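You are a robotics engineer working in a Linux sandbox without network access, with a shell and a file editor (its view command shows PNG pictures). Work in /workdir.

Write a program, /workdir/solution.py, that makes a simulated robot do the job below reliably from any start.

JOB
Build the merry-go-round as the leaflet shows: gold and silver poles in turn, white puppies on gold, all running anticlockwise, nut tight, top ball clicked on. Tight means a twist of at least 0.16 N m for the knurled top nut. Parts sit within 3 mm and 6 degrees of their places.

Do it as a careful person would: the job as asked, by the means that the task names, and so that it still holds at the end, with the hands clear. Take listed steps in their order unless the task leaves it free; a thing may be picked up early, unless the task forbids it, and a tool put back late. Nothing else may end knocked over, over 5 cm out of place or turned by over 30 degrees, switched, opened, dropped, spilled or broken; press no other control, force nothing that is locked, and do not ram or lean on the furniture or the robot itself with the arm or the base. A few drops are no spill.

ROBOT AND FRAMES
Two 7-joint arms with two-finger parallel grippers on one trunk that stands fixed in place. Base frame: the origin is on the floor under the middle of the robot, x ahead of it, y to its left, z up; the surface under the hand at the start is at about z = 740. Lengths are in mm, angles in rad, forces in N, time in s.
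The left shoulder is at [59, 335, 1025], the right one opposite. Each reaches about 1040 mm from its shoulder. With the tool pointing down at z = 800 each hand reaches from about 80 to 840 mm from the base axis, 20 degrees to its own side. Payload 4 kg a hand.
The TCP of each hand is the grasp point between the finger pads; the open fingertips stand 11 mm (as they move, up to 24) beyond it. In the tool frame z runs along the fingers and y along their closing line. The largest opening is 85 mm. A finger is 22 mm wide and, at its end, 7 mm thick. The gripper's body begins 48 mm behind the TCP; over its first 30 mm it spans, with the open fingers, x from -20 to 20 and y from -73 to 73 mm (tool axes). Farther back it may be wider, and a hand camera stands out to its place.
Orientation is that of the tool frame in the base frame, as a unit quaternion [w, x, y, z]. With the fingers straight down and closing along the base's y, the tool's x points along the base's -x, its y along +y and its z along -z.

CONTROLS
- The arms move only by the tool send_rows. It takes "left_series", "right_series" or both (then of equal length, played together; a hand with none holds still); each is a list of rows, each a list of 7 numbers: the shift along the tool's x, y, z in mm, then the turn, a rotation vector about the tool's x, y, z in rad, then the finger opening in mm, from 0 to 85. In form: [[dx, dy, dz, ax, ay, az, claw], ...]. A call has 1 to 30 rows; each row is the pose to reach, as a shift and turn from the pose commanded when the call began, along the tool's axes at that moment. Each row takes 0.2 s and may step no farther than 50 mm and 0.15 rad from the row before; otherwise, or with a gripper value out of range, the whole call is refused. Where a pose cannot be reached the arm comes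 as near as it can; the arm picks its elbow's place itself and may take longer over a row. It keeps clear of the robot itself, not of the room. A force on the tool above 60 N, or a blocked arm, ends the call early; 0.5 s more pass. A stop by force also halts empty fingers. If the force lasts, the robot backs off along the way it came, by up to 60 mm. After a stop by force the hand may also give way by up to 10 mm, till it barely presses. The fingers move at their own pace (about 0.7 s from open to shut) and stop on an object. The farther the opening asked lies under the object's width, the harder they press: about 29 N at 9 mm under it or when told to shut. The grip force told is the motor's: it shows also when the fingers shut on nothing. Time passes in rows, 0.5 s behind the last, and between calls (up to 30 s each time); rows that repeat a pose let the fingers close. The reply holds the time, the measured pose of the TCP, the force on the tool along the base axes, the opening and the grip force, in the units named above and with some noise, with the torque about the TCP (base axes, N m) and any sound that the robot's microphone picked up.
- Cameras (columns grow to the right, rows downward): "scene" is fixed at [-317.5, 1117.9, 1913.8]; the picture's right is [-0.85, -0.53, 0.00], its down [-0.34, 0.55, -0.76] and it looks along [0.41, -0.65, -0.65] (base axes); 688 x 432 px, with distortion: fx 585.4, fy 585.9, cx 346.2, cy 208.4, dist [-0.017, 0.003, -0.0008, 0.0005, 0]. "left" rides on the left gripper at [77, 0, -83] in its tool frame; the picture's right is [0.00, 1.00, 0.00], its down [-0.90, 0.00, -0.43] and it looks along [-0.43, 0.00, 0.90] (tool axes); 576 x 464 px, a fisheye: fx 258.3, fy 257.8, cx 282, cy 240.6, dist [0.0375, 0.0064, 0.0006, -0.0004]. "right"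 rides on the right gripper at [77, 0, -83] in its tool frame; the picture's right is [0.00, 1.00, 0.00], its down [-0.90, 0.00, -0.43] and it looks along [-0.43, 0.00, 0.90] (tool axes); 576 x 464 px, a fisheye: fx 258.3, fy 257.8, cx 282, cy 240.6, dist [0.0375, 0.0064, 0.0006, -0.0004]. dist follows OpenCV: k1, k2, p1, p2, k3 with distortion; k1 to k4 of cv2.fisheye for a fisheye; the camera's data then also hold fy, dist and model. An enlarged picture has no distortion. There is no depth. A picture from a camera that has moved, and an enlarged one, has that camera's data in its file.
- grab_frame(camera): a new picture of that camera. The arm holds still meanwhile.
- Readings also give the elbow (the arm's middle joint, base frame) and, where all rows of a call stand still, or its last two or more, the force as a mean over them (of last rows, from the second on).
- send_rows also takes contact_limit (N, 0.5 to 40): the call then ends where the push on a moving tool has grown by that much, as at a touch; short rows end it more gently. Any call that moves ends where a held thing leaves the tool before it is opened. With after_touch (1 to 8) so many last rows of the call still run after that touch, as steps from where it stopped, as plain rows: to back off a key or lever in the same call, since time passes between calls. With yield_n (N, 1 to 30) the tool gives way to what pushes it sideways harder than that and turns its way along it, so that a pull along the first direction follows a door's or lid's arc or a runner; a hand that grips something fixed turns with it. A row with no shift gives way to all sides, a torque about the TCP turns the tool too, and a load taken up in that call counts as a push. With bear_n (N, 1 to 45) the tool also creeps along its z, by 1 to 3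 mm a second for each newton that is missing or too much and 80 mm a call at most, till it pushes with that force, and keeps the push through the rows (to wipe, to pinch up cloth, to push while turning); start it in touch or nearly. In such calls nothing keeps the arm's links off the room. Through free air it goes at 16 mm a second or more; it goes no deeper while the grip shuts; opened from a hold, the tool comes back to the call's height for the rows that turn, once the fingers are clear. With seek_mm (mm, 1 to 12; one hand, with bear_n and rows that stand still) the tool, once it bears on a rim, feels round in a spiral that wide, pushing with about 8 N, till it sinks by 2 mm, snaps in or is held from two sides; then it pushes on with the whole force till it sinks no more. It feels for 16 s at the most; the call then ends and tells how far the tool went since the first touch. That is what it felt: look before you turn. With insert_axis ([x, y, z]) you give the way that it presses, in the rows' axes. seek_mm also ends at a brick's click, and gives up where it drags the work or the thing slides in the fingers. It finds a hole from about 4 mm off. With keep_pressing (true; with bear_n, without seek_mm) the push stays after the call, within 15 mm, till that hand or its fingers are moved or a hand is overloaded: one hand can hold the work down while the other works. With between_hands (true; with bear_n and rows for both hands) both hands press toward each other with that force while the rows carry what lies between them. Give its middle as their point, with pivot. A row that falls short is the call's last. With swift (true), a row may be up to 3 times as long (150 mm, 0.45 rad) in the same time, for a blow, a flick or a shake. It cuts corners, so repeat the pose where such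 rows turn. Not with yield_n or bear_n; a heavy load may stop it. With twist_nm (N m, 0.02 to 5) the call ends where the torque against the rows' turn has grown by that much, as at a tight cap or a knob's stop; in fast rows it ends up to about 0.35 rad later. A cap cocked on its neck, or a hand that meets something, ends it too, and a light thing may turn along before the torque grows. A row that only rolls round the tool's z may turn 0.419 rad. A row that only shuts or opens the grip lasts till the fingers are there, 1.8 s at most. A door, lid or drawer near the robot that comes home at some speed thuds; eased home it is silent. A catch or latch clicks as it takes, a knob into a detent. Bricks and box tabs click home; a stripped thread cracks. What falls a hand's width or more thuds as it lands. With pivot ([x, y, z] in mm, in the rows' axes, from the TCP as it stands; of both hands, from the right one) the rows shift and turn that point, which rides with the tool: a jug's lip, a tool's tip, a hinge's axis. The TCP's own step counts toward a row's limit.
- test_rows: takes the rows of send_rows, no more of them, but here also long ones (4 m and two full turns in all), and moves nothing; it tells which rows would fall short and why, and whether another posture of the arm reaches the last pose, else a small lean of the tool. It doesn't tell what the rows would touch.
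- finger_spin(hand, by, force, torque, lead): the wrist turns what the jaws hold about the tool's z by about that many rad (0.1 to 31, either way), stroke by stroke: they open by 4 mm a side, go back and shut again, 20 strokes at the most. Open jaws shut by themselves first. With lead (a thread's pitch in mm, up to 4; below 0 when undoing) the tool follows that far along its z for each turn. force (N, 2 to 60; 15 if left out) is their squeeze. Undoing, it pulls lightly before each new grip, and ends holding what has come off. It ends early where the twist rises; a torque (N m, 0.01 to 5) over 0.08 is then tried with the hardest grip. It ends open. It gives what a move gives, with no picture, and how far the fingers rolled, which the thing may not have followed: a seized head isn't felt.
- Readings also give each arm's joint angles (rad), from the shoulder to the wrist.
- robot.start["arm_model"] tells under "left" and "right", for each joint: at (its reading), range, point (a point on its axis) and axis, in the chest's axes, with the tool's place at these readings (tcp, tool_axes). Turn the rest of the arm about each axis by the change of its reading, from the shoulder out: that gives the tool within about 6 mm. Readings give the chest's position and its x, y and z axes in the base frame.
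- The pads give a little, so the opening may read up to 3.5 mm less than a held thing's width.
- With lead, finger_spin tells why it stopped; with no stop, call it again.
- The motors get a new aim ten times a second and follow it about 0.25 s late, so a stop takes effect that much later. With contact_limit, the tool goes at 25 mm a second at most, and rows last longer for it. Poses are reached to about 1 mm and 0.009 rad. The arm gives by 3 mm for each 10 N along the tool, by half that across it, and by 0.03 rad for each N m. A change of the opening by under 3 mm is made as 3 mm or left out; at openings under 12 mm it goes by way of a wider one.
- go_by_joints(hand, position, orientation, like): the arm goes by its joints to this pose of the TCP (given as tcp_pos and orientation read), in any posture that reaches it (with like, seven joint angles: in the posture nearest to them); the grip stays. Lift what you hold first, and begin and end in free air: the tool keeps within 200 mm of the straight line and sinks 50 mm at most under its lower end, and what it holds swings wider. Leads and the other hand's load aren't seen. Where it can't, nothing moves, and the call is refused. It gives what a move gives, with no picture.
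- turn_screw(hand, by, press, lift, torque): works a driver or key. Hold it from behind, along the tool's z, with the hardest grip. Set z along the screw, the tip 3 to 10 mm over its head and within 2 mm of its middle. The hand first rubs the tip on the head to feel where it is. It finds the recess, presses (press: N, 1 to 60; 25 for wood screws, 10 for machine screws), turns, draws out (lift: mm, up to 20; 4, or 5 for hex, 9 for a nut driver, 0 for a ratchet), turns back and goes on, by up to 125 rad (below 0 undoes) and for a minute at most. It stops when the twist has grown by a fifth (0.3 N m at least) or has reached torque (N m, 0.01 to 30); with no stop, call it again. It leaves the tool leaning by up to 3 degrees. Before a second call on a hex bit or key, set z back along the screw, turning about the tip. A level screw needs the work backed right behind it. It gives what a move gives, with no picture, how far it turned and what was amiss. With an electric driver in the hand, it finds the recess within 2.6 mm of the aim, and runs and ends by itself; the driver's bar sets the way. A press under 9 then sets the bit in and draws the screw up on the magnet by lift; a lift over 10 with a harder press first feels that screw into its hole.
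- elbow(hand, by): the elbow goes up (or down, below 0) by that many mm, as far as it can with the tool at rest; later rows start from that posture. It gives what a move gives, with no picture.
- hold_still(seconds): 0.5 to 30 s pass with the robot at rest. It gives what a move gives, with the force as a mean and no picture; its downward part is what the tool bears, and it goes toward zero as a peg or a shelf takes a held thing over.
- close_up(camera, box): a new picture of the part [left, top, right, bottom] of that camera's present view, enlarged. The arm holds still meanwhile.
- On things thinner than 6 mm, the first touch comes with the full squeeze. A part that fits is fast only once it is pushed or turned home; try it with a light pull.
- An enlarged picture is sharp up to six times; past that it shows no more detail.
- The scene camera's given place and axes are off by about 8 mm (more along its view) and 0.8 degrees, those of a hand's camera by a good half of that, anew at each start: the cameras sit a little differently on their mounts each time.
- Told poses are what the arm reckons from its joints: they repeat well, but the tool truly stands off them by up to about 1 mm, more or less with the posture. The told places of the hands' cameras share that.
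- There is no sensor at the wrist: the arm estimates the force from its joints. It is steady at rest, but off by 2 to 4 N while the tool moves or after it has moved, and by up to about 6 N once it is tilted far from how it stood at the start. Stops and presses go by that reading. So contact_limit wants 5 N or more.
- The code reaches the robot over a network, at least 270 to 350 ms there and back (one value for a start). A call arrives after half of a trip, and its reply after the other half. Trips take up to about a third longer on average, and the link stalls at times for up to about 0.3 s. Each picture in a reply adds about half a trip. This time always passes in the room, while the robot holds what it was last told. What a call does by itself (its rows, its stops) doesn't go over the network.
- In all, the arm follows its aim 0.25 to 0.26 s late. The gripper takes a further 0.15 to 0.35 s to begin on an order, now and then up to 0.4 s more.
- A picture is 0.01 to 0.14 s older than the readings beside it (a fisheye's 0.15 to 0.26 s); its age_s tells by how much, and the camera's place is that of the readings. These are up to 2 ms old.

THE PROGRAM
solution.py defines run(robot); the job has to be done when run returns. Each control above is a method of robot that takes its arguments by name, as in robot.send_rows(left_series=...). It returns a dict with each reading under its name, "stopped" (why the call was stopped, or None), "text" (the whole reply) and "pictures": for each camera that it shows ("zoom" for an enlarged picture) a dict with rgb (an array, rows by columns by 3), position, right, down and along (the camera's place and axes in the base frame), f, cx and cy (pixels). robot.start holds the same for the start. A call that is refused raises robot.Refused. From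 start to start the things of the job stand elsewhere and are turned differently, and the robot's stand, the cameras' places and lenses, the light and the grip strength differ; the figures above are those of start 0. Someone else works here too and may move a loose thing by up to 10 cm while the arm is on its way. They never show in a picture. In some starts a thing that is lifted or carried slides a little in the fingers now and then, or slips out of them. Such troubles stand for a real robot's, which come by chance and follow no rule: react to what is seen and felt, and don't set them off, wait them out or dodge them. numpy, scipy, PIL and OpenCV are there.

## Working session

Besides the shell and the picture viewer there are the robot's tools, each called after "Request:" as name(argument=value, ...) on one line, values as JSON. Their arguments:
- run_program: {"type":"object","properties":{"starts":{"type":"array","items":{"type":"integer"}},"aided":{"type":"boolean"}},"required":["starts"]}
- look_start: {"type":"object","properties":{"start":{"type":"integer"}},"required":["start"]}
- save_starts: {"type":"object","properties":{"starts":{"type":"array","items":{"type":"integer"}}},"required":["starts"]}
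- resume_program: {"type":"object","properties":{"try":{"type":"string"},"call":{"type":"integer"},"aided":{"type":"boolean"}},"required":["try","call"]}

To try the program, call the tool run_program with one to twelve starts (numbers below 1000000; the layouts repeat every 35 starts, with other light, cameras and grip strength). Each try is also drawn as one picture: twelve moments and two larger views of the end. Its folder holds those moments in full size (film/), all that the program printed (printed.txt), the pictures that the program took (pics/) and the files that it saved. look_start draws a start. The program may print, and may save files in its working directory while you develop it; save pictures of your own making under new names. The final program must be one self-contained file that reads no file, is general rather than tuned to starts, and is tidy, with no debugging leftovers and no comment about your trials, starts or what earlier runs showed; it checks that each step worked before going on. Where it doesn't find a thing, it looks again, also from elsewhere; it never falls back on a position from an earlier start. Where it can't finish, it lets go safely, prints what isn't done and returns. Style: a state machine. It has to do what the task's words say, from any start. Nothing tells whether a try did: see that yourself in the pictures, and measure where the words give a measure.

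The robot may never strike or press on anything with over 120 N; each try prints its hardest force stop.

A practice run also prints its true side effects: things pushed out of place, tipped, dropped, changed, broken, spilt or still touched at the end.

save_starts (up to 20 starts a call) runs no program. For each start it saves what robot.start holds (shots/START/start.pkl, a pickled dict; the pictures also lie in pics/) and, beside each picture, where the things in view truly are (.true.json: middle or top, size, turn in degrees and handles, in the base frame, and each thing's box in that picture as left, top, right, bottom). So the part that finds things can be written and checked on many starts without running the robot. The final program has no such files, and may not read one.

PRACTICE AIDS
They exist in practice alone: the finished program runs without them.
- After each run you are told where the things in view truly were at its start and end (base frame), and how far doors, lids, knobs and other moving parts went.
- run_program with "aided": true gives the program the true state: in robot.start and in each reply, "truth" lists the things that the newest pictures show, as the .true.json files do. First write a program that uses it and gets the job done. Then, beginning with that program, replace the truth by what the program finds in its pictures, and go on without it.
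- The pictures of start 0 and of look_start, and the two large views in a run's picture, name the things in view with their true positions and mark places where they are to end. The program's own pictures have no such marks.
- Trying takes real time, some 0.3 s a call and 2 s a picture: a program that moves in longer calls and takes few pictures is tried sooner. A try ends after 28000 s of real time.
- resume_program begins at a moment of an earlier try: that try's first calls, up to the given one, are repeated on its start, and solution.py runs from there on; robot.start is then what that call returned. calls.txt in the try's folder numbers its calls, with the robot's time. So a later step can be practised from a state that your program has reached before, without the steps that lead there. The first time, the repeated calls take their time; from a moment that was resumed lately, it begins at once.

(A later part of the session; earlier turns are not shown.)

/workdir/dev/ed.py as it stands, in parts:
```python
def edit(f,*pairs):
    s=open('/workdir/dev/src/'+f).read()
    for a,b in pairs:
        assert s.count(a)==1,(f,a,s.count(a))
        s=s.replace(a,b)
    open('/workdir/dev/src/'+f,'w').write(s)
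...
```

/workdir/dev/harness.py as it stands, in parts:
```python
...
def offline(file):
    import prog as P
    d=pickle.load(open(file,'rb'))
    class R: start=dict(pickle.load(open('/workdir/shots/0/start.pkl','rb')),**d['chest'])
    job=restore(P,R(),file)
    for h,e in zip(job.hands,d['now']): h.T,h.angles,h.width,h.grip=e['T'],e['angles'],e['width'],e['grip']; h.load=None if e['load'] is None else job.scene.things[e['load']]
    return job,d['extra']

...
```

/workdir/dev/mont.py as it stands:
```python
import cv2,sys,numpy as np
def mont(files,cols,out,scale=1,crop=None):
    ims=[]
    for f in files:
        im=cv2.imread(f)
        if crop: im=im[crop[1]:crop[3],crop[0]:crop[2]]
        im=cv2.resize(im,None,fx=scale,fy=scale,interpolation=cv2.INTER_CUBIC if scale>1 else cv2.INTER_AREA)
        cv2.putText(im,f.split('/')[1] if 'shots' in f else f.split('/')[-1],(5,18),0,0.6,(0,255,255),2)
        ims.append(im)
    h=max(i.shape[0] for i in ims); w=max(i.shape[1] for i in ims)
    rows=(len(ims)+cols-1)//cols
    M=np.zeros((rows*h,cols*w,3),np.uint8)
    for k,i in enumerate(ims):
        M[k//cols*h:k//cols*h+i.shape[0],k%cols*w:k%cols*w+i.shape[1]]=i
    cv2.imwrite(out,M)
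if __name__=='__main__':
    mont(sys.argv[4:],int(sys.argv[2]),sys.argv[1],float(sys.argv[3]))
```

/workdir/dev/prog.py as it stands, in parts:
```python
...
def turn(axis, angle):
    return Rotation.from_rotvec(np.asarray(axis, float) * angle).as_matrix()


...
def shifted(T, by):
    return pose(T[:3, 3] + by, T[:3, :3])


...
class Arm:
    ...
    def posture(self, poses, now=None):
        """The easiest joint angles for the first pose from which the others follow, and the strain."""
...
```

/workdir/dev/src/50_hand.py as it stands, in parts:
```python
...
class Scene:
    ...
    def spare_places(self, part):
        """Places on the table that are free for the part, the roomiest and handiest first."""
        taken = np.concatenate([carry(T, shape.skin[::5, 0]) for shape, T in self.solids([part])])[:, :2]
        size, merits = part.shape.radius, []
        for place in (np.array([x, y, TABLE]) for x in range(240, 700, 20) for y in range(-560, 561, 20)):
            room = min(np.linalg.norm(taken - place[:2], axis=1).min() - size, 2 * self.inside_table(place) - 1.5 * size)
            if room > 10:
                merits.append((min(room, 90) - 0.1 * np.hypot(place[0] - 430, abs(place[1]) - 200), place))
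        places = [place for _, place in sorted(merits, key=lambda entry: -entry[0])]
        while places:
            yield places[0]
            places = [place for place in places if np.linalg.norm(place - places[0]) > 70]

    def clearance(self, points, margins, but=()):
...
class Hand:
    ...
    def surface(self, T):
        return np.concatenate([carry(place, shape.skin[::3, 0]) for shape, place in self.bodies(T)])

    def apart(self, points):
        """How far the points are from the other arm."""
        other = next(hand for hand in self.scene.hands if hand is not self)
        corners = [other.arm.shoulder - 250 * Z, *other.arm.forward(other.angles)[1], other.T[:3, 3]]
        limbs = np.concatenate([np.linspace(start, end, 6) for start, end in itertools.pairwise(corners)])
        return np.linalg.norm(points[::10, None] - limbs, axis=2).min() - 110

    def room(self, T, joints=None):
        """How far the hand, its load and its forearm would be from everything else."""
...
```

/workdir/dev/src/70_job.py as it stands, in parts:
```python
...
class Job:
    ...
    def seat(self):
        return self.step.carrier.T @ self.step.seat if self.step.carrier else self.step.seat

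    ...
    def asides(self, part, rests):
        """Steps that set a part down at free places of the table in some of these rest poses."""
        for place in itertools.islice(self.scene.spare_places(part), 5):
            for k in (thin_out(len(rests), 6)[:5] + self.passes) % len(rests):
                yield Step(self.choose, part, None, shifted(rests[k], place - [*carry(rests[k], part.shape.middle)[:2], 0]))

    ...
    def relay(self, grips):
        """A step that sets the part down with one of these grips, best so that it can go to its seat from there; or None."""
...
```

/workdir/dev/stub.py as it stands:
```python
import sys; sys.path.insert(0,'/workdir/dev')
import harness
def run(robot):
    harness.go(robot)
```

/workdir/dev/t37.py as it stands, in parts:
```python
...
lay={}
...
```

```bash
cd /workdir/dev; python3 - <<'E'
from ed import *
edit('50_hand.py',('''the roomiest and handiest first."""''','''the roomiest and handiest first, left and right in turn."""'''),
('''            places = [place for place in places if np.linalg.norm(place - places[0]) > 70]
''','''            rest = [place for place in places if np.linalg.norm(place - places[0]) > 70]
            places = sorted(rest, key=lambda place: (place[1] > 0) == (places[0][1] > 0))
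'''))
edit('70_job.py',('itertools.islice(self.scene.spare_places(part), 5)','itertools.islice(self.scene.spare_places(part), 6)'))
E
python3 build.py; cat > t49.py <<'E'
from t37 import *
for n in map(int,sys.argv[1:]):
  job,_=harness.offline(lay[n]); job.steps=job.all_steps; p=job.part; t=time.time()
  print(n,[q[:2].tolist() for q in itertools.islice(job.scene.spare_places(p),6)],end=' ')
  a=job.relay(p.grips); print(a and a.seat[:3,3],'%.0fs'%(time.time()-t),flush=True)
E
(timeout 400 python3 t49.py 2 5 11 0 > /tmp/a.txt 2>&1 & timeout 400 python3 t49.py 3 9 6 7 > /tmp/b.txt 2>&1; wait); cat /tmp/a.txt /tmp/b.txt
```

```text
2 [[420.0, 440.0], [560.0, -540.0], [500.0, 440.0], [640.0, -520.0], [580.0, 440.0], [440.0, -560.0]] [ 560. -540.  740.] 9s
5 [[420.0, 440.0], [460.0, -560.0], [500.0, 440.0], [600.0, -520.0], [580.0, 440.0], [540.0, -560.0]] [ 460. -560.  740.] 10s
11 [[420.0, 440.0], [540.0, -520.0], [500.0, 440.0], [680.0, -460.0], [340.0, 440.0], [400.0, -560.0]] [ 400. -560.  740.] 10s
0 [[660.0, -320.0], [660.0, 320.0], [640.0, -400.0], [420.0, 500.0], [520.0, -480.0], [640.0, 420.0]] [420. 500. 740.] 14s
3 [[420.0, 400.0], [680.0, -520.0], [500.0, 400.0], [620.0, -560.0], [340.0, 400.0], [440.0, -560.0]] [ 620. -560.  740.] 9s
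9 [[660.0, 280.0], [660.0, -360.0], [340.0, 440.0], [380.0, -520.0], [420.0, 460.0], [640.0, -440.0]] None 2s
6 [[560.0, -420.0], [420.0, 540.0], [300.0, -440.0], [500.0, 540.0], [500.0, -480.0], [340.0, 540.0]] [420. 540. 740.] 11s
7 [[400.0, 80.0], [520.0, -420.0], [420.0, 540.0], [460.0, -460.0], [500.0, 540.0], [580.0, -460.0]] [420. 540. 740.] 11s
```

```bash
cd /workdir/dev; cp prog.py solution_v9.py; cp stub.py ../solution.py
```

```text
(no output)
```

Request:
run_program(starts=[112,107,108,114,86,83], aided=true)

```text
start 112: the program ran to its end; ended at 4163 s after 1481 calls; force stops 0; side effects: none; picture: runs/046_start112/film.png
truly, at the start (base frame, mm): round red base middle [596.0, 51.0, 847.0], turned -168.0 degrees; white bearing ring middle [419.0, -204.0, 762.0], turned -90.0 degrees; teal turntable middle [593.0, 310.0, 772.0], turned -90.0 degrees; gold pole middle [473.0, -95.0, 806.0], turned -90.0 degrees; white wooden puppy middle [467.0, 387.0, 777.0], turned -90.0 degrees; silver pole middle [473.0, -133.0, 806.0], turned -90.0 degrees; brown wooden puppy middle [467.0, 309.0, 777.0], turned -90.0 degrees; gold pole middle [473.0, -209.0, 806.0], turned -90.0 degrees; white wooden puppy middle [467.0, 231.0, 777.0], turned -90.0 degrees; silver pole middle [473.0, -171.0, 806.0], turned -90.0 degrees; brown wooden puppy middle [415.0, 387.0, 777.0], turned -90.0 degrees; gold pole middle [473.0, -247.0, 806.0], turned -90.0 degrees; white wooden puppy middle [415.0, 309.0, 777.0], turned -90.0 degrees; silver pole middle [473.0, -285.0, 806.0], turned -90.0 degrees; brown wooden puppy middle [415.0, 231.0, 777.0], turned -90.0 degrees; striped drum middle [419.0, -102.0, 780.0], turned -90.0 degrees
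truly, at the end (base frame, mm): round red base middle [595.0, 50.0, 847.0], turned -169.0 degrees; teal turntable middle [595.0, 50.0, 786.0], turned -108.0 degrees; gold pole middle [575.0, -11.0, 827.0], turned -108.0 degrees; white wooden puppy middle [658.0, 64.0, 836.0], turned 102.0 degrees; silver pole middle [532.0, 36.0, 827.0], turned -78.0 degrees; brown wooden puppy middle [638.0, 3.0, 817.0], turned 42.0 degrees; gold pole middle [553.0, 98.0, 827.0], turned -138.0 degrees; white wooden puppy middle [552.0, 97.0, 836.0], turned -138.0 degrees; silver pole middle [638.0, 2.0, 827.0], turned -49.0 degrees; brown wooden puppy middle [533.0, 35.0, 817.0], turned -78.0 degrees; gold pole middle [658.0, 63.0, 827.0], turned -76.0 degrees; white wooden puppy middle [576.0, -11.0, 836.0], turned -18.0 degrees; silver pole middle [615.0, 111.0, 827.0], turned -18.0 degrees; brown wooden puppy middle [614.0, 111.0, 817.0], turned 162.0 degrees; striped drum middle [595.0, 50.0, 822.0], turned -79.0 degrees; striped canopy middle [595.0, 51.0, 892.0], turned 160.0 degrees
grasp: the gold pole does not lie as it was measured
aim: the base is not where it was
grasp: the bead slipped out of the fingers
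unscrew: the nut does not come off: it turns too hard, or the strokes slip, at about 0.37 N m
inspect: the bead is not where it was
left 0 t 4163.0 real 6018
true twist|lean: g0:0|0 w0:1|0 s2:-1|1 b2:0|1 g4:2|0 w4:-1|0 s6:0|0 b6:0|0 g8:0|0 w8:0|0 s10:-1|1 b10:-1|0 reworks 2

start 107: the program ran to its end; ended at 2066 s after 896 calls; force stops 0; side effects: none; picture: runs/046_start107/film.png
truly, at the start (base frame, mm): round red base middle [545.0, -34.0, 847.0], turned -79.0 degrees; white bearing ring middle [369.0, -304.0, 762.0], turned -90.0 degrees; teal turntable middle [543.0, 210.0, 772.0], turned -90.0 degrees; gold pole middle [423.0, -195.0, 806.0], turned -90.0 degrees; white wooden puppy middle [417.0, 287.0, 777.0], turned -90.0 degrees; silver pole middle [423.0, -233.0, 806.0], turned -90.0 degrees; brown wooden puppy middle [417.0, 209.0, 777.0], turned -90.0 degrees; gold pole middle [423.0, -309.0, 806.0], turned -90.0 degrees; white wooden puppy middle [417.0, 131.0, 777.0], turned -90.0 degrees; silver pole middle [423.0, -271.0, 806.0], turned -90.0 degrees; brown wooden puppy middle [365.0, 287.0, 777.0], turned -90.0 degrees; gold pole middle [423.0, -347.0, 806.0], turned -90.0 degrees; white wooden puppy middle [365.0, 209.0, 777.0], turned -90.0 degrees; silver pole middle [423.0, -385.0, 806.0], turned -90.0 degrees; brown wooden puppy middle [365.0, 131.0, 777.0], turned -90.0 degrees; striped drum middle [336.0, -118.0, 763.0], turned -175.0 degrees
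truly, at the end (base frame, mm): round red base middle [545.0, -34.0, 847.0], turned -79.0 degrees; teal turntable middle [545.0, -34.0, 786.0], turned -100.0 degrees; white wooden puppy middle [495.0, 6.0, 836.0], turned -130.0 degrees; silver pole middle [594.0, -76.0, 827.0], turned -40.0 degrees; brown wooden puppy middle [594.0, -75.0, 817.0], turned 50.0 degrees; gold pole middle [534.0, -97.0, 827.0], turned -100.0 degrees; silver pole middle [484.0, -56.0, 827.0], turned 20.0 degrees; white wooden puppy middle [534.0, -98.0, 836.0], turned -10.0 degrees; brown wooden puppy middle [485.0, -57.0, 817.0], turned -71.0 degrees; striped drum middle [545.0, -34.0, 822.0], turned 170.0 degrees; striped canopy middle [545.0, -33.0, 892.0], turned -44.0 degrees; teal bead middle [545.0, -34.0, 924.0], turned -29.0 degrees; knurled top nut middle [545.0, -34.0, 939.0], turned -150.0 degrees; red top ball middle [545.0, -34.0, 961.0], turned -91.0 degrees; canopy holder middle [485.0, -290.0, 760.0], turned -90.0 degrees
a white puppy could not be looked at again: there is no clear view
aim: the base is not where it was
left 0 t 2066.2 real 2499
true twist|lean: g0:-1|1 w0:0|1 s2:0|0 b2:0|0 g4:-2|0 w4:-3|0 s6:-1|1 b6:0|0 g8:0|0 w8:0|0 s10:0|1 b10:0|0 reworks 0

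start 108: the program ran to its end; ended at 1915 s after 871 calls; force stops 0; side effects: none; picture: runs/046_start108/film.png
truly, at the start (base frame, mm): round red base middle [485.0, -76.0, 847.0], turned -92.0 degrees; white bearing ring middle [319.0, -354.0, 762.0], turned -90.0 degrees; teal turntable middle [493.0, 160.0, 772.0], turned -90.0 degrees; gold pole middle [373.0, -245.0, 806.0], turned -90.0 degrees; white wooden puppy middle [367.0, 237.0, 777.0], turned -90.0 degrees; silver pole middle [373.0, -283.0, 806.0], turned -90.0 degrees; brown wooden puppy middle [367.0, 159.0, 777.0], turned -90.0 degrees; gold pole middle [373.0, -359.0, 806.0], turned -90.0 degrees; white wooden puppy middle [367.0, 81.0, 777.0], turned -90.0 degrees; silver pole middle [373.0, -321.0, 806.0], turned -90.0 degrees; brown wooden puppy middle [315.0, 237.0, 777.0], turned -90.0 degrees; gold pole middle [373.0, -397.0, 806.0], turned -90.0 degrees; white wooden puppy middle [315.0, 159.0, 777.0], turned -90.0 degrees; silver pole middle [373.0, -435.0, 806.0], turned -90.0 degrees; brown wooden puppy middle [315.0, 81.0, 777.0], turned -90.0 degrees; striped drum middle [322.0, -169.0, 763.0], turned 0.0 degrees
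truly, at the end (base frame, mm): round red base middle [485.0, -76.0, 847.0], turned -93.0 degrees; teal turntable middle [485.0, -76.0, 786.0], turned -86.0 degrees; gold pole middle [433.0, -112.0, 827.0], turned -146.0 degrees; silver pole middle [490.0, -140.0, 827.0], turned -176.0 degrees; white wooden puppy middle [433.0, -113.0, 836.0], turned -56.0 degrees; brown wooden puppy middle [428.0, -48.0, 817.0], turned -116.0 degrees; gold pole middle [543.0, -104.0, 827.0], turned -26.0 degrees; white wooden puppy middle [543.0, -103.0, 836.0], turned 64.0 degrees; brown wooden puppy middle [491.0, -140.0, 817.0], turned 4.0 degrees; striped drum middle [485.0, -76.0, 822.0], turned -57.0 degrees; striped canopy middle [485.0, -76.0, 892.0], turned -57.0 degrees; teal bead middle [485.0, -75.0, 924.0], turned 69.0 degrees; knurled top nut middle [485.0, -76.0, 939.0], turned -18.0 degrees; red top ball middle [485.0, -76.0, 961.0], turned -84.0 degrees; canopy holder middle [435.0, -340.0, 760.0], turned -90.0 degrees
aim: the base is not where it was
left 0 t 1914.8 real 2416
true twist|lean: s0:0|0 b0:0|1 g2:0|0 w2:-1|0 s4:-0|0 b4:0|0 g6:0|1 w6:-1|0 s8:0|0 b8:0|1 g10:0|0 w10:-1|0 reworks 0

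start 114: the program ran to its end; ended at 2358 s after 1039 calls; force stops 0; side effects: none; picture: runs/046_start114/film.png
truly, at the start (base frame, mm): round red base middle [426.0, -62.0, 847.0], turned -89.0 degrees; white bearing ring middle [269.0, -304.0, 762.0], turned -90.0 degrees; teal turntable middle [455.0, 225.0, 772.0], turned -82.0 degrees; gold pole middle [323.0, -195.0, 806.0], turned -90.0 degrees; white wooden puppy middle [320.0, 285.0, 777.0], turned -82.0 degrees; silver pole middle [323.0, -233.0, 806.0], turned -90.0 degrees; brown wooden puppy middle [330.0, 208.0, 777.0], turned -82.0 degrees; gold pole middle [323.0, -309.0, 806.0], turned -90.0 degrees; white wooden puppy middle [341.0, 130.0, 777.0], turned -82.0 degrees; silver pole middle [323.0, -271.0, 806.0], turned -90.0 degrees; brown wooden puppy middle [268.0, 278.0, 777.0], turned -82.0 degrees; gold pole middle [323.0, -347.0, 806.0], turned -90.0 degrees; white wooden puppy middle [279.0, 201.0, 777.0], turned -82.0 degrees; silver pole middle [323.0, -385.0, 806.0], turned -90.0 degrees; brown wooden puppy middle [289.0, 123.0, 777.0], turned -82.0 degrees; striped drum middle [263.0, -122.0, 763.0], turned -176.0 degrees
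truly, at the end (base frame, mm): round red base middle [426.0, -62.0, 847.0], turned -89.0 degrees; white bearing ring middle [427.0, -61.0, 768.0], turned 68.0 degrees; teal turntable middle [427.0, -62.0, 786.0], turned -79.0 degrees; white wooden puppy middle [440.0, -124.0, 836.0], turned 11.0 degrees; silver pole middle [379.0, -104.0, 827.0], turned -139.0 degrees; brown wooden puppy middle [488.0, -82.0, 817.0], turned 72.0 degrees; gold pole middle [439.0, -125.0, 827.0], turned -169.0 degrees; white wooden puppy middle [475.0, -20.0, 836.0], turned 130.0 degrees; brown wooden puppy middle [379.0, -104.0, 817.0], turned -49.0 degrees; gold pole middle [366.0, -41.0, 827.0], turned 69.0 degrees; white wooden puppy middle [366.0, -42.0, 836.0], turned -109.0 degrees; brown wooden puppy middle [414.0, 1.0, 817.0], turned -169.0 degrees; striped drum middle [427.0, -62.0, 822.0], turned -110.0 degrees; striped canopy middle [427.0, -61.0, 892.0], turned -54.0 degrees; teal bead middle [427.0, -61.0, 924.0], turned -145.0 degrees; knurled top nut middle [426.0, -62.0, 939.0], turned 167.0 degrees
calibrate: the right camera could not be calibrated
grasp: the fingers closed to 24.7 mm on the top ball
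left 0 t 2358.0 real 2840
true twist|lean: g0:0|0 w0:-1|1 s2:0|0 b2:0|0 g4:0|1 w4:-1|1 s6:0|0 b6:0|0 g8:-1|0 w8:0|0 s10:0|0 b10:0|1 reworks 0

start 86: the program ran to its end; ended at 492 s after 219 calls; force stops 0; side effects: none; picture: runs/046_start86/film.png
truly, at the start (base frame, mm): round red base middle [396.0, 9.0, 847.0], turned 177.0 degrees; white bearing ring middle [269.0, -254.0, 762.0], turned -90.0 degrees; teal turntable middle [446.0, 241.0, 772.0], turned -90.0 degrees; gold pole middle [323.0, -145.0, 806.0], turned -90.0 degrees; white wooden puppy middle [320.0, 320.0, 777.0], turned -90.0 degrees; silver pole middle [323.0, -183.0, 806.0], turned -90.0 degrees; brown wooden puppy middle [320.0, 242.0, 777.0], turned -90.0 degrees; gold pole middle [323.0, -259.0, 806.0], turned -90.0 degrees; white wooden puppy middle [319.0, 164.0, 777.0], turned -90.0 degrees; silver pole middle [323.0, -221.0, 806.0], turned -90.0 degrees; brown wooden puppy middle [268.0, 320.0, 777.0], turned -90.0 degrees; gold pole middle [323.0, -297.0, 806.0], turned -90.0 degrees; white wooden puppy middle [268.0, 242.0, 777.0], turned -90.0 degrees; silver pole middle [323.0, -335.0, 806.0], turned -90.0 degrees; brown wooden puppy middle [267.0, 164.0, 777.0], turned -90.0 degrees; striped drum middle [216.0, -106.0, 770.0], turned -157.0 degrees
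truly, at the end (base frame, mm): round red base middle [396.0, 9.0, 847.0], turned 177.0 degrees; white bearing ring middle [396.0, 9.0, 768.0], turned 177.0 degrees; teal turntable middle [396.0, 9.0, 786.0], turned -92.0 degrees; gold pole middle [323.0, -145.0, 806.0], turned -90.0 degrees; white wooden puppy middle [320.0, 320.0, 777.0], turned -90.0 degrees; silver pole middle [323.0, -183.0, 806.0], turned -90.0 degrees; brown wooden puppy middle [320.0, 242.0, 777.0], turned -90.0 degrees; gold pole middle [323.0, -259.0, 806.0], turned -90.0 degrees; white wooden puppy middle [319.0, 164.0, 777.0], turned -90.0 degrees; silver pole middle [323.0, -221.0, 806.0], turned -90.0 degrees; brown wooden puppy middle [268.0, 320.0, 777.0], turned -90.0 degrees; gold pole middle [323.0, -297.0, 806.0], turned -90.0 degrees; white wooden puppy middle [268.0, 242.0, 777.0], turned -90.0 degrees; silver pole middle [323.0, -335.0, 806.0], turned -90.0 degrees; brown wooden puppy middle [267.0, 164.0, 777.0], turned -90.0 degrees; striped drum middle [396.0, 9.0, 822.0], turned 175.0 degrees
insert: the right arm has no free way
aim: the right arm has no free way
search: the right arm has no free way
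aim: the right arm has no free way
search: the right arm has no free way
aim: the right arm has no free way
search: the right arm has no free way
aim: the right arm has no free way
search: the right arm has no free way
Not done: spacer (choose), gold pole (choose), silver pole (choose), gold pole (choose), silver pole (choose), gold pole (choose), silver pole (choose), white puppy (choose), white puppy (choose), white puppy (choose), brown puppy (choose), brown puppy (choose), brown puppy (choose), turntable (review), canopy (choose), bead (choose), nut (choose), nut (screw), turntable (look_under), top ball (choose)
finish: the right arm has no free way
left 20 t 491.6 real 571

start 83: the program ran to its end; ended at 1975 s after 881 calls; force stops 0; side effects: none; picture: runs/046_start83/film.png
truly, at the start (base frame, mm): round red base middle [335.0, 65.0, 847.0], turned -177.0 degrees; white bearing ring middle [267.0, -204.0, 762.0], turned -89.0 degrees; teal turntable middle [443.0, 310.0, 772.0], turned -90.0 degrees; gold pole middle [319.0, -93.0, 806.0], turned -89.0 degrees; white wooden puppy middle [317.0, 387.0, 777.0], turned -90.0 degrees; silver pole middle [320.0, -131.0, 806.0], turned -89.0 degrees; brown wooden puppy middle [317.0, 309.0, 777.0], turned -90.0 degrees; gold pole middle [321.0, -207.0, 806.0], turned -89.0 degrees; white wooden puppy middle [317.0, 231.0, 777.0], turned -90.0 degrees; silver pole middle [320.0, -169.0, 806.0], turned -89.0 degrees; brown wooden puppy middle [265.0, 387.0, 777.0], turned -90.0 degrees; gold pole middle [322.0, -245.0, 806.0], turned -89.0 degrees; white wooden puppy middle [265.0, 309.0, 777.0], turned -90.0 degrees; silver pole middle [323.0, -283.0, 806.0], turned -89.0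 degrees; brown wooden puppy middle [265.0, 231.0, 777.0], turned -90.0 degrees; striped drum middle [265.0, -102.0, 780.0], turned -89.0 degrees
truly, at the end (base frame, mm): round red base middle [335.0, 65.0, 847.0], turned -177.0 degrees; teal turntable middle [335.0, 65.0, 786.0], turned -102.0 degrees; gold pole middle [287.0, 107.0, 827.0], turned -42.0 degrees; silver pole middle [348.0, 127.0, 827.0], turned -11.0 degrees; brown wooden puppy middle [347.0, 128.0, 817.0], turned 168.0 degrees; gold pole middle [323.0, 2.0, 827.0], turned -102.0 degrees; white wooden puppy middle [323.0, 2.0, 836.0], turned -12.0 degrees; brown wooden puppy middle [275.0, 43.0, 817.0], turned -72.0 degrees; white wooden puppy middle [286.0, 106.0, 836.0], turned -132.0 degrees; silver pole middle [275.0, 44.0, 827.0], turned 108.0 degrees; brown wooden puppy middle [384.0, 23.0, 817.0], turned 49.0 degrees; striped drum middle [335.0, 65.0, 822.0], turned 110.0 degrees; yellow column middle [335.0, 65.0, 860.0], turned 110.0 degrees; striped canopy middle [335.0, 64.0, 892.0], turned -26.0 degrees; teal bead middle [335.0, 65.0, 924.0], turned -81.0 degrees; knurled top nut middle [335.0, 65.0, 939.0], turned -143.0 degrees
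left 0 t 1975.0 real 2543
true twist|lean: g0:0|0 w0:0|0 s2:0|0 b2:1|0 g4:0|0 w4:0|0 s6:0|0 b6:0|0 g8:0|0 w8:0|0 s10:0|0 b10:0|0 reworks 0
```

```bash
cd /workdir/dev; cp solution_v9.py ../solution.py; tail -62 ../runs/046_start86/log.txt | grep -v "truth leans" | cut -c1-230 | head -50; cat t44.py; ls ../runs/046_start86/stuck*
```

```text
   held#19 q=0.95 at [395.2   9.7 989. ] d=[-0.5 -0.1  0.2] rot=[-0.2  0.2 -0. ] lean=0.2 true-[ 0.7 -0.7  0. ]
   fit#20 q=0.99 at [395.4   9.  940.1] d=[-1.1 -0.5  0. ] rot=[ 0. -0.  0.] lean=0.0
   call 191 send_rows stopped=stopped in row 5 (right hand): the force on the tool changed by as much as was asked; the commanded pose now lies on the row's line, as far along as the tool got {}  right: F=[-3.0, -2.4, 1.4] w=45.1 
[192 t=444 real=521] release drum
[194 t=449 real=526] check drum
   loc#21 q=0.92 at [395.7   9.4 823.3] d=[-0.8 -0.1  1.1] rot=[ 0.1 -0.   0.3] lean=0.1 true-[ 0.3 -0.5 -1.3]
[195 t=449 real=527] done drum
[195 t=449 real=527] next_step spacer
[195 t=449 real=527] choose spacer
[195 t=449 real=529] aim spacer
   loc#22 q=0.87 at [394.8   9.8 939.9] d=[-1.7  0.2 -0.1] rot=[ 0.  0. -0.] lean=0.0
[201 t=457 real=536] inspect spacer
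   meas#23 q=0.99 at [ 268.2 -206.9  775.2] d=[-0.5 -0.1  0.3] rot=[-0.  -0.  -1.6] lean=0.0
[207 t=468 real=546] grasp spacer
   pick right tilt 42 yaw -62 open 36 cost 2.77
   fit#24 q=0.88 at [ 268.2 -207.   775.2] d=[-0.  -0.1 -0. ] rot=[-0. -0.  0.] lean=0.0
[214 t=481 real=555] insert spacer
   travel stuck the right arm has no free way stuck_214.pkl
  !! insert: the right arm has no free way
[214 t=481 real=556] recover spacer
[215 t=483 real=558] aim spacer
   travel stuck the right arm has no free way stuck_215.pkl
  !! aim: the right arm has no free way
[215 t=483 real=559] recover spacer
[215 t=483 real=559] search spacer
   travel stuck the right arm has no free way stuck_215.pkl
  !! search: the right arm has no free way
    moved: []
[215 t=483 real=559] recover spacer
[215 t=483 real=559] aim spacer
   travel stuck the right arm has no free way stuck_215.pkl
  !! aim: the right arm has no free way
[215 t=483 real=560] recover spacer
[215 t=483 real=560] search spacer
   travel stuck the right arm has no free way stuck_215.pkl
  !! search: the right arm has no free way
    moved: []
[215 t=483 real=560] recover spacer
[215 t=483 real=560] aim spacer
   travel stuck the right arm has no free way stuck_215.pkl
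  !! aim: the right arm has no free way
[215 t=483 real=561] recover spacer
[215 t=483 real=561] search spacer
   travel stuck the right arm has no free way stuck_215.pkl
  !! search: the right arm has no free way
    moved: []
[215 t=483 real=561] recover spacer
[215 t=483 real=561] aim spacer
   travel stuck the right arm has no free way stuck_215.pkl
  !! aim: the right arm has no free way
"""why no free way"""
from dv import *
import harness,prog as P
np.set_printoptions(precision=2,suppress=True,linewidth=200)
for f in sys.argv[1:]:
    job,e=harness.offline(f); h=[h for h in job.hands if h.side==e['side']][0]; o=job.hands[h is job.hands[0]]
    print(f[-28:],h.side,'load',h.load and h.load.kind.name,'at',h.T[:3,3],'z',h.T[:3,2],'q',h.angles,'room',round(h.room(h.T),1)); print('   other',o.T[:3,3],o.angles,'goal',e['goal'][:3,3],e['goal'][:3,2],round(h.room(e['goal']),1),h.arm.posture([e['goal'],*e['then']],h.angles))
    print('   start gates',[(int(g[2,3]),round(h.room(g))) for g in h.gates(h.T)][::2]); print('   end gates',[(int(g[2,3]),round(h.room(g))) for g in h.gates(e['goal'],e['then'])][::2])
../runs/046_start86/stuck_214.pkl
../runs/046_start86/stuck_215.pkl
../runs/046_start86/stuck_218.pkl
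```

```bash
cd /workdir/dev; grep -E "TWIST|UNDER look|!!|\] (unscrew|screw|look_under|review|straighten|click|take_off)|finger_spin" ../runs/046_start112/log.txt | cut -c1-250
```

```text
   TWIST call 350 send_rows insert silver pole ('gold', 8) at 135: (0.0, 1) -> (0.0, 5)
   TWIST call 350 send_rows insert silver pole ('gold', 4) at 13: (0.0, 0) -> (-0.0, 4)
  !! grasp: the gold pole does not lie as it was measured
   TWIST call 464 send_rows insert white puppy ('gold', 4) at 13: (-0.0, 4) -> (0.0, 0)
   TWIST call 495 send_rows insert white puppy ('gold', 8) at 132: (0.0, 5) -> (0.0, 0)
[634 t=1272 real=1522] review turntable
  !! aim: the base is not where it was
[771 t=1521 real=1777] screw nut
   call 786 finger_spin stopped=None {'fingers rolled': 16.005, 'strokes': 6}  left: F=[-1.5, 1.6, -2.2] w=41.6 p=[595.7, 50.6, 964.9]
   call 787 finger_spin stopped=None {'fingers rolled': 16.005, 'strokes': 6}  left: F=[0.1, 2.5, -1.4] w=41.6 p=[595.7, 50.5, 962.1]
   TWIST call 788 finger_spin screw nut ('brown', 2) at -47: (0.0, 1) -> (-6.0, 0)
   TWIST call 788 finger_spin screw nut ('silver', 2) at -48: (0.0, 0) -> (-4.0, 0)
   call 788 finger_spin stopped=the twist at the wrist rose to the torque asked for {'fingers rolled': 5.603, 'strokes': 4}  left: F=[-1.6, 0.6, -1.2] w=41.6 p=[595.8, 51.7, 962.8]
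[790 t=1726 real=2241] look_under turntable
   UNDER look_under brown puppy q=0.83 twist=0.4 astray=0.1 lean=0.1 true=[(0.0, 0)]
   UNDER look_under white puppy q=0.80 twist=-0.2 astray=0.6 lean=0.5 true=[(0.0, 0)]
   UNDER look_under white puppy q=0.82 twist=0.2 astray=0.2 lean=0.1 true=[(1.0, 1)]
   UNDER look_under brown puppy q=0.84 twist=-0.1 astray=0.4 lean=0.5 true=[(1.0, 1)]
   UNDER look_under brown puppy q=0.86 twist=-6.7 astray=0.6 lean=0.5 true=[(-6.0, 0)]
[825 t=1809 real=2331] unscrew nut
   call 837 finger_spin stopped=None {'fingers rolled': -13.788, 'strokes': 5} t: 1892.5 left_tcp_pos: [595.7, 51.0, 962.4] left_orientation: [0.001, 0.335, 0.942, -0.002] left_contact_force: [-2.4, 0.4, -2.5] left_mean force: [-2.42, 0.47, -2.56] le
   call 838 finger_spin stopped=None {'fingers rolled': -12.566, 'strokes': 5} t: 1962.2 left_tcp_pos: [595.9, 50.6, 965.1] left_orientation: [0.006, 0.332, 0.943, 0.003] left_contact_force: [-1.0, 1.3, -2.3] left_mean force: [-0.99, 1.38, -2.36] lef
   call 839 finger_spin stopped=it has come off its thread and is still held {'fingers rolled': -12.566, 'strokes': 5} t: 2030.2 left_tcp_pos: [595.1, 50.4, 972.7] left_orientation: [0.005, 0.337, 0.941, 0.008] left_contact_force: [-1.5, 1.3, -2.0] l
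[842 t=2033 real=2856] take_off nut
[865 t=2074 real=2905] take_off nut
[865 t=2074 real=2905] take_off bead
  !! grasp: the bead slipped out of the fingers
[884 t=2108 real=2943] take_off bead
[908 t=2146 real=2988] take_off bead
[908 t=2146 real=2988] take_off canopy
[930 t=2188 real=3035] take_off canopy
[930 t=2188 real=3035] review turntable
[938 t=2201 real=3058] straighten turntable
[948 t=2239 real=3085] straighten turntable
[959 t=2263 real=3106] review turntable
   TWIST call 995 send_rows insert canopy ('white', 4) at 13: (1.0, 1) -> (6.0, 0)
   TWIST call 995 send_rows insert canopy ('gold', 4) at 13: (0.0, 0) -> (3.0, 0)
[1061 t=2445 real=3282] screw nut
   call 1074 finger_spin stopped=None {'fingers rolled': 15.708, 'strokes': 6}  left: F=[-0.7, 2.1, -1.2] w=41.6 p=[595.4, 50.5, 966.3]
   call 1075 finger_spin stopped=None {'fingers rolled': 15.533, 'strokes': 6}  left: F=[0.5, 1.6, -3.1] w=41.6 p=[595.5, 50.3, 963.5]
   call 1076 finger_spin stopped=the twist at the wrist rose to the torque asked for {'fingers rolled': 6.301, 'strokes': 5}  left: F=[-0.1, 1.4, -1.4] w=41.6 p=[595.3, 50.6, 962.1]
[1078 t=2652 real=3673] look_under turntable
   UNDER look_under brown puppy q=0.86 twist=-0.4 astray=0.4 lean=0.3 true=[(0.0, 0)]
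   UNDER look_under white puppy q=0.81 twist=-0.1 astray=0.7 lean=0.4 true=[(0.0, 0)]
   UNDER look_under white puppy q=0.88 twist=5.8 astray=0.5 lean=0.4 true=[(6.0, 0)]
[1097 t=2694 real=3712] unscrew nut
   call 1109 finger_spin stopped=None {'fingers rolled': -14.661, 'strokes': 6} t: 2792.2 left_tcp_pos: [595.5, 50.7, 962.3] left_orientation: [-0.006, 0.415, 0.91, -0.002] left_contact_force: [-1.4, 1.3, -3.2] left_mean force: [-1.42, 1.33, -3.24] l
   call 1110 finger_spin stopped=None {'fingers rolled': -12.741, 'strokes': 5} t: 2861.7 left_tcp_pos: [595.6, 50.7, 965.8] left_orientation: [-0.004, 0.335, 0.942, -0.008] left_contact_force: [-1.5, 1.7, -2.4] left_mean force: [-1.56, 1.71, -2.56] 
   call 1111 finger_spin stopped=None {'fingers rolled': -12.566, 'strokes': 5} t: 2932.1 left_tcp_pos: [595.6, 50.8, 968.2] left_orientation: [0.002, 0.336, 0.942, -0.005] left_contact_force: [-1.1, 0.6, -1.6] left_mean force: [-1.25, 0.6, -1.7] lef
   call 1112 finger_spin stopped=None {'fingers rolled': -7.383, 'strokes': 7} t: 3009.7 left_tcp_pos: [594.0, 50.7, 970.4] left_orientation: [0.005, 0.98, 0.197, 0.003] left_contact_force: [-1.4, 1.3, -2.2] left_mean force: [-1.43, 1.28, -2.28] left
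   call 1113 finger_spin stopped=it turns too hard, or the strokes slip, at about 0.37 N m {'fingers rolled': -3.56, 'strokes': 4} t: 3044.4 left_tcp_pos: [595.2, 50.8, 971.0] left_orientation: [0.007, 0.843, 0.538, 0.001] left_contact_force: [-0.5, 
  !! unscrew: the nut does not come off: it turns too hard, or the strokes slip, at about 0.37 N m
[1115 t=3048 real=4429] unscrew nut
   call 1126 finger_spin stopped=None {'fingers rolled': -6.842, 'strokes': 8} t: 3137.4 left_tcp_pos: [595.5, 51.2, 968.4] left_orientation: [0.001, 0.882, 0.471, 0.0] left_contact_force: [-1.6, 1.0, -3.1] left_mean force: [-1.52, 0.97, -3.17] left_
   TWIST call 1127 finger_spin unscrew nut ('brown', 10) at -166: (1.0, 1) -> (-1.0, 0)
   call 1127 finger_spin stopped=None {'fingers rolled': -10.996, 'strokes': 5} t: 3202.2 left_tcp_pos: [595.9, 50.4, 970.5] left_orientation: [0.005, 0.308, 0.951, -0.002] left_contact_force: [-0.8, 1.2, -1.4] left_mean force: [-0.82, 1.24, -1.45] l
   call 1128 finger_spin stopped=None {'fingers rolled': -12.566, 'strokes': 5} t: 3278.9 left_tcp_pos: [596.1, 50.1, 972.4] left_orientation: [0.007, 0.321, 0.947, 0.001] left_contact_force: [-1.9, 0.4, -1.6] left_mean force: [-1.95, 0.34, -1.66] le
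   call 1129 finger_spin stopped=the grip shut on nothing {'fingers rolled': -3.351, 'strokes': 3} t: 3322.7 left_tcp_pos: [595.1, 51.4, 977.7] left_orientation: [0.004, 0.985, -0.174, 0.007] left_contact_force: [-1.8, 0.9, -2.5] left_mean force: [-2
[1132 t=3326 real=5004] take_off nut
[1154 t=3363 real=5045] take_off nut
[1154 t=3363 real=5045] take_off bead
  !! inspect: the bead is not where it was
[1196 t=3442 real=5108] take_off bead
[1219 t=3484 real=5149] take_off bead
[1219 t=3484 real=5149] take_off canopy
[1241 t=3524 real=5185] take_off canopy
[1241 t=3524 real=5185] review turntable
[1249 t=3538 real=5209] straighten turntable
[1258 t=3572 real=5239] review turntable
[1361 t=3761 real=5433] screw nut
   call 1374 finger_spin stopped=None {'fingers rolled': 14.486, 'strokes': 6}  left: F=[-1.1, 0.4, -1.2] w=41.6 p=[594.9, 49.8, 964.2]
   call 1375 finger_spin stopped=None {'fingers rolled': 15.708, 'strokes': 6}  left: F=[-1.8, 0.5, -0.6] w=41.6 p=[595.1, 50.4, 962.1]
   call 1376 finger_spin stopped=the twist at the wrist rose to the torque asked for {'fingers rolled': 6.964, 'strokes': 5}  left: F=[-1.4, 0.0, -1.0] w=41.6 p=[594.7, 49.6, 961.3]
[1378 t=3967 real=5818] look_under turntable
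   UNDER look_under brown puppy q=0.80 twist=0.0 astray=0.2 lean=0.3 true=[(0.0, 0)]
   UNDER look_under white puppy q=0.82 twist=-0.1 astray=0.5 lean=0.3 true=[(0.0, 0)]
   UNDER look_under white puppy q=0.79 twist=-0.3 astray=0.6 lean=0.4 true=[(-1.0, 0)]
   UNDER look_under brown puppy q=0.84 twist=0.2 astray=0.4 lean=0.4 true=[(-1.0, 0)]
   UNDER look_under brown puppy q=0.79 twist=-0.1 astray=0.3 lean=0.4 true=[(0.0, 1)]
   UNDER look_under white puppy q=0.80 twist=0.1 astray=0.7 lean=0.4 true=[(1.0, 0)]
[1450 t=4118 real=5962] click top ball
```

```bash
cd /workdir/dev; python3 t44.py ../runs/046_start86/stuck_214.pkl ../runs/046_start86/stuck_215.pkl; for s in 112 107 108; do grep -B3 -A7 "base is not where" ../runs/046_start$s/log.txt | grep -v leans | cut -c1-200; echo; done; grep -B8 -A3 "could not be" ../runs/046_start114/log.txt | cut -c1-200;  grep -B8 -A12 "fingers closed" ../runs/046_start114/log.txt | grep -v leans| cut -c1-200; grep -B4 -A3 "does not lie" ../runs/046_start112/log.txt | cut -c1-200
```

```text
ns/046_start86/stuck_214.pkl right load spacer at [ 263.3 -198.8  803.1] z [ 0.32 -0.59 -0.74] q [ 0.7   0.91 -0.79  2.24  1.02  1.3  -0.27] room 1.8
   other [ 300.6  459.8 1084.1] [-0.65 -0.08 -0.13  1.81 -0.01  1.41 -0.79] goal [ 399.23    1.11 1000.18] [-0.31  0.59 -0.74] 11.5 (array([ 0.03,  0.52, -0.46,  1.65, -0.57,  1.12, -1.26]), np.float64(0.5015952447709361))
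   start gates [(803, 2), (803, 2), (803, 2), (803, 2), (803, 2), (803, 2), (803, 2), (803, 2)]
   end gates [(1000, 11), (1000, 11), (1000, 11), (1000, 11), (1020, 30), (1080, 30), (1140, 30), (1200, 30)]
ns/046_start86/stuck_215.pkl right load spacer at [ 263.5 -198.6  813.6] z [ 0.32 -0.59 -0.74] q [ 0.69  0.88 -0.8   2.24  0.99  1.32 -0.24] room 12.4
   other [ 300.6  459.8 1084.1] [-0.65 -0.08 -0.13  1.81 -0.01  1.41 -0.79] goal [ 450. -460.  850.] [-0.35 -0.57 -0.74] 30 (array([-0.  ,  0.8 , -0.17,  1.65,  0.69,  1.32,  0.48]), np.float64(0.2669545386068015))
   start gates [(813, 12), (813, 12), (813, 12), (813, 12), (813, 12), (813, 12), (813, 12), (813, 12)]
   end gates [(850, 30), (850, 30), (900, 30), (960, 30), (1020, 30), (1080, 30), (1140, 30), (1200, 30)]
[674 t=1362 real=1614] choose bead
[674 t=1362 real=1615] aim bead
   loc#128 q=0.50 at [595.5  50.6 941.1] d=[-0.7  1.2  1.7] rot=[ 0.  0. -0.] lean=0.0
  !! aim: the base is not where it was
[680 t=1369 real=1621] recover bead
[680 t=1369 real=1621] search bead
    moved: []
[711 t=1420 real=1661] next_step bead
[711 t=1420 real=1661] choose bead
[711 t=1420 real=1662] aim bead

[798 t=1886 real=2306] choose top ball
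[798 t=1886 real=2308] aim top ball
   loc#152 q=0.67 at [545.2 -34.3 942. ] d=[0.1 0.1 2.1] rot=[ 0. -0. -0.] lean=0.0
  !! aim: the base is not where it was
[806 t=1902 real=2322] recover top ball
[806 t=1902 real=2322] search top ball
    moved: []
[837 t=1962 real=2373] next_step top ball
[837 t=1962 real=2373] choose top ball
[837 t=1962 real=2374] aim top ball

[689 t=1424 real=1652] choose nut
[689 t=1424 real=1652] aim nut
   loc#129 q=0.65 at [484.4 -76.6 940.1] d=[-0.   0.1  0.1] rot=[0. 0. 0.] lean=0.0
  !! aim: the base is not where it was
[695 t=1431 real=1658] recover nut
[695 t=1431 real=1658] search nut
    moved: []
[726 t=1482 real=1702] next_step nut
[726 t=1482 real=1702] choose nut
[726 t=1482 real=1702] aim nut

[0 t=0 real=0] survey bearing ring
[24 t=48 real=86] calibrate bearing ring
   calibrate 8 q 0.51 [426.2 -61.6 740. ] [-0.85  1.22  0.88] [-0.37  0.03 -0.24]
  !! calibrate: the right camera could not be calibrated
[48 t=112 real=132] recover bearing ring
[48 t=112 real=132] survey bearing ring
[81 t=174 real=221] calibrate bearing ring
[941 t=2156 real=2591] choose top ball
[941 t=2156 real=2611] aim top ball
[944 t=2186 real=2627] inspect top ball
   meas#175 q=0.92 at [ 282.5 -397.7  770.2] d=[-1.8  0.5  0.3] rot=[-24.4  -5.7  -2.8] lean=101.5
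[950 t=2193 real=2633] grasp top ball
   pick right tilt 13 yaw 130 open 43.71162257901088 cost 8.13
   fit#176 q=0.92 at [ 282.3 -398.1  770.2] d=[-0.2 -0.4 -0. ] rot=[0.  0.  0.1] lean=101.5
  !! grasp: the fingers closed to 24.7 mm on the top ball
[956 t=2206 real=2641] recover top ball
[958 t=2210 real=2644] next_step top ball
[958 t=2210 real=2644] choose top ball
[958 t=2210 real=2663] aim top ball
[958 t=2210 real=2663] inspect top ball
   meas#177 q=0.96 at [ 282.3 -400.3  770.2] d=[-0.2 -2.6  0. ] rot=[-0.5  0.6 14.4] lean=101.8
[964 t=2236 real=2684] grasp top ball
   pick right tilt 46 yaw -151 open 47.255666888782606 cost 7.76
   fit#178 q=0.97 at [ 282.2 -400.4  770.5] d=[-0.1 -0.1  0.2] rot=[-0.  0.  0.] lean=101.8
[971 t=2248 real=2694] insert top ball
   held#179 q=0.99 at [ 656.4 -358.2  763.4] d=[ 0.1  0.1 -0. ] rot=[ 0.1 -0.   0.3] lean=76.3
   meas#53 q=0.94 at [472.8 -96.7 805.9] d=[-0.1 -1.8  0. ] rot=[ 0.  -0.  -0.6] lean=0.0 true-[0.2 1.7 0.1]
[367 t=734 real=831] grasp gold pole
   pick right tilt 15 yaw 90 open 20 cost 0.9
   fit#54 q=0.68 at [472.3 -96.8 805.9] d=[-0.5 -0.1 -0.1] rot=[-0. -0. -0.] lean=0.1 true-[0.7 1.8 0.1]
  !! grasp: the gold pole does not lie as it was measured
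[370 t=739 real=835] recover gold pole
[370 t=739 real=835] next_step gold pole
   truth leans [('s', -167, 0), ('g', 135, 5), ('g', 13, 4), ('s', 74, 1)] table -107.0 0
```

```bash
cd /workdir/dev; python3 - <<'E'
from dv import *
import harness
np.set_printoptions(precision=2,suppress=True,linewidth=200)
job,e=harness.offline('../runs/046_start86/stuck_215.pkl'); h=job.hands[1]; a=h.arm
print(a.hand,a.upper,a.lower,a.columns,a.low,a.high)
for dz in (-40,-20,0,30,60,100,150,250):
    T=shifted(h.T,dz*Z); w=T[:3,3]-a.hand*T[:3,2]
    print(dz,w,np.linalg.norm(a.columns-w[:2],axis=1),a.posture([T]),h.apart(h.surface(T)).round(),round(h.room(T),1))
E
diff <(sed -n '/def rise/,/def route/p' src_v7/50_hand.py) <(sed -n '/def rise/,/def route/p' src/50_hand.py)
```

```text
309.50187398463356 420.77315741382546 314.4937519252171 [[  58.13 -334.98]
 [  58.13  334.98]
 [  -0.      0.  ]] [-3.05 -2.2  -3.05  0.03 -3.05 -2.04 -3.05] [3.05 2.2  3.05 2.53 3.05 2.04 3.05]
-40 [ 163.41  -17.5  1003.77] [334.48 367.86 164.34] (array([0., 0., 0., 0., 0., 0., 0.]), np.float64(inf)) 197.0 -8.8
-20 [ 163.41  -17.5  1023.77] [334.48 367.86 164.34] (array([0., 0., 0., 0., 0., 0., 0.]), np.float64(inf)) 197.0 -0.5
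0 [ 163.41  -17.5  1043.77] [334.48 367.86 164.34] (array([0., 0., 0., 0., 0., 0., 0.]), np.float64(inf)) 198.0 12.4
30 [ 163.41  -17.5  1073.77] [334.48 367.86 164.34] (array([0., 0., 0., 0., 0., 0., 0.]), np.float64(inf)) 195.0 27.8
60 [ 163.41  -17.5  1103.77] [334.48 367.86 164.34] (array([0., 0., 0., 0., 0., 0., 0.]), np.float64(inf)) 194.0 30
100 [ 163.41  -17.5  1143.77] [334.48 367.86 164.34] (array([0., 0., 0., 0., 0., 0., 0.]), np.float64(inf)) 195.0 30
150 [ 163.41  -17.5  1193.77] [334.48 367.86 164.34] (array([0., 0., 0., 0., 0., 0., 0.]), np.float64(inf)) 192.0 30
250 [ 163.41  -17.5  1293.77] [334.48 367.86 164.34] (array([0., 0., 0., 0., 0., 0., 0.]), np.float64(inf)) 191.0 30
6c6
<         while height > 10 and not np.isfinite(self.arm.posture([shifted(self.T, Z * height)])[1]):
---
>         while height > 10 and not self.can_hold([shifted(self.T, Z * height)]):
14c14
<         Where the arm is too short for that, the pose is drawn in toward the shoulder.
---
>         Where the arm is too short for that or the other one is in the way, the pose is drawn in toward the shoulder.
19c19
<             for back in (0, 40, 90) if level > T[2, 3] else ():
---
>             for back in (0, 40, 90, 160) if level > T[2, 3] else ():
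21c21
<                 if np.isfinite(self.arm.posture([higher, T, *then])[1]):
---
>                 if self.can_hold([higher, T, *then]):
```

```bash
cd /workdir/dev; python3 mont.py m1.png 2 0.6 ../runs/046_start112/fits/128_aim.jpg ../runs/046_start107/fits/152_aim.jpg ../runs/046_start108/fits/129_aim.jpg ../runs/046_start112/fits/053_inspect.jpg; grep -h -A1 -E "\] aim (bead|nut|top ball|canopy)" ../runs/046_*/log.txt ../runs/041_*/log.txt | grep -o "q=[0-9.]*" | sort | uniq -c | tr '\n' ' '
```

```text
      1 q=0.50       2 q=0.65       1 q=0.66       2 q=0.67       1 q=0.71       1 q=0.72       1 q=0.74       1 q=0.77       1 q=0.78       1 q=0.79       1 q=0.80       1 q=0.81       1 q=0.82       1 q=0.83       1 q=0.84       1 q=0.85       6 q=0.87       2 q=0.88       3 q=0.89       1 q=0.90       5 q=0.91       2 q=0.92       3 q=0.93       1 q=0.94       2 q=0.95       3 q=0.96       3 q=0.97       2 q=1.00 
```

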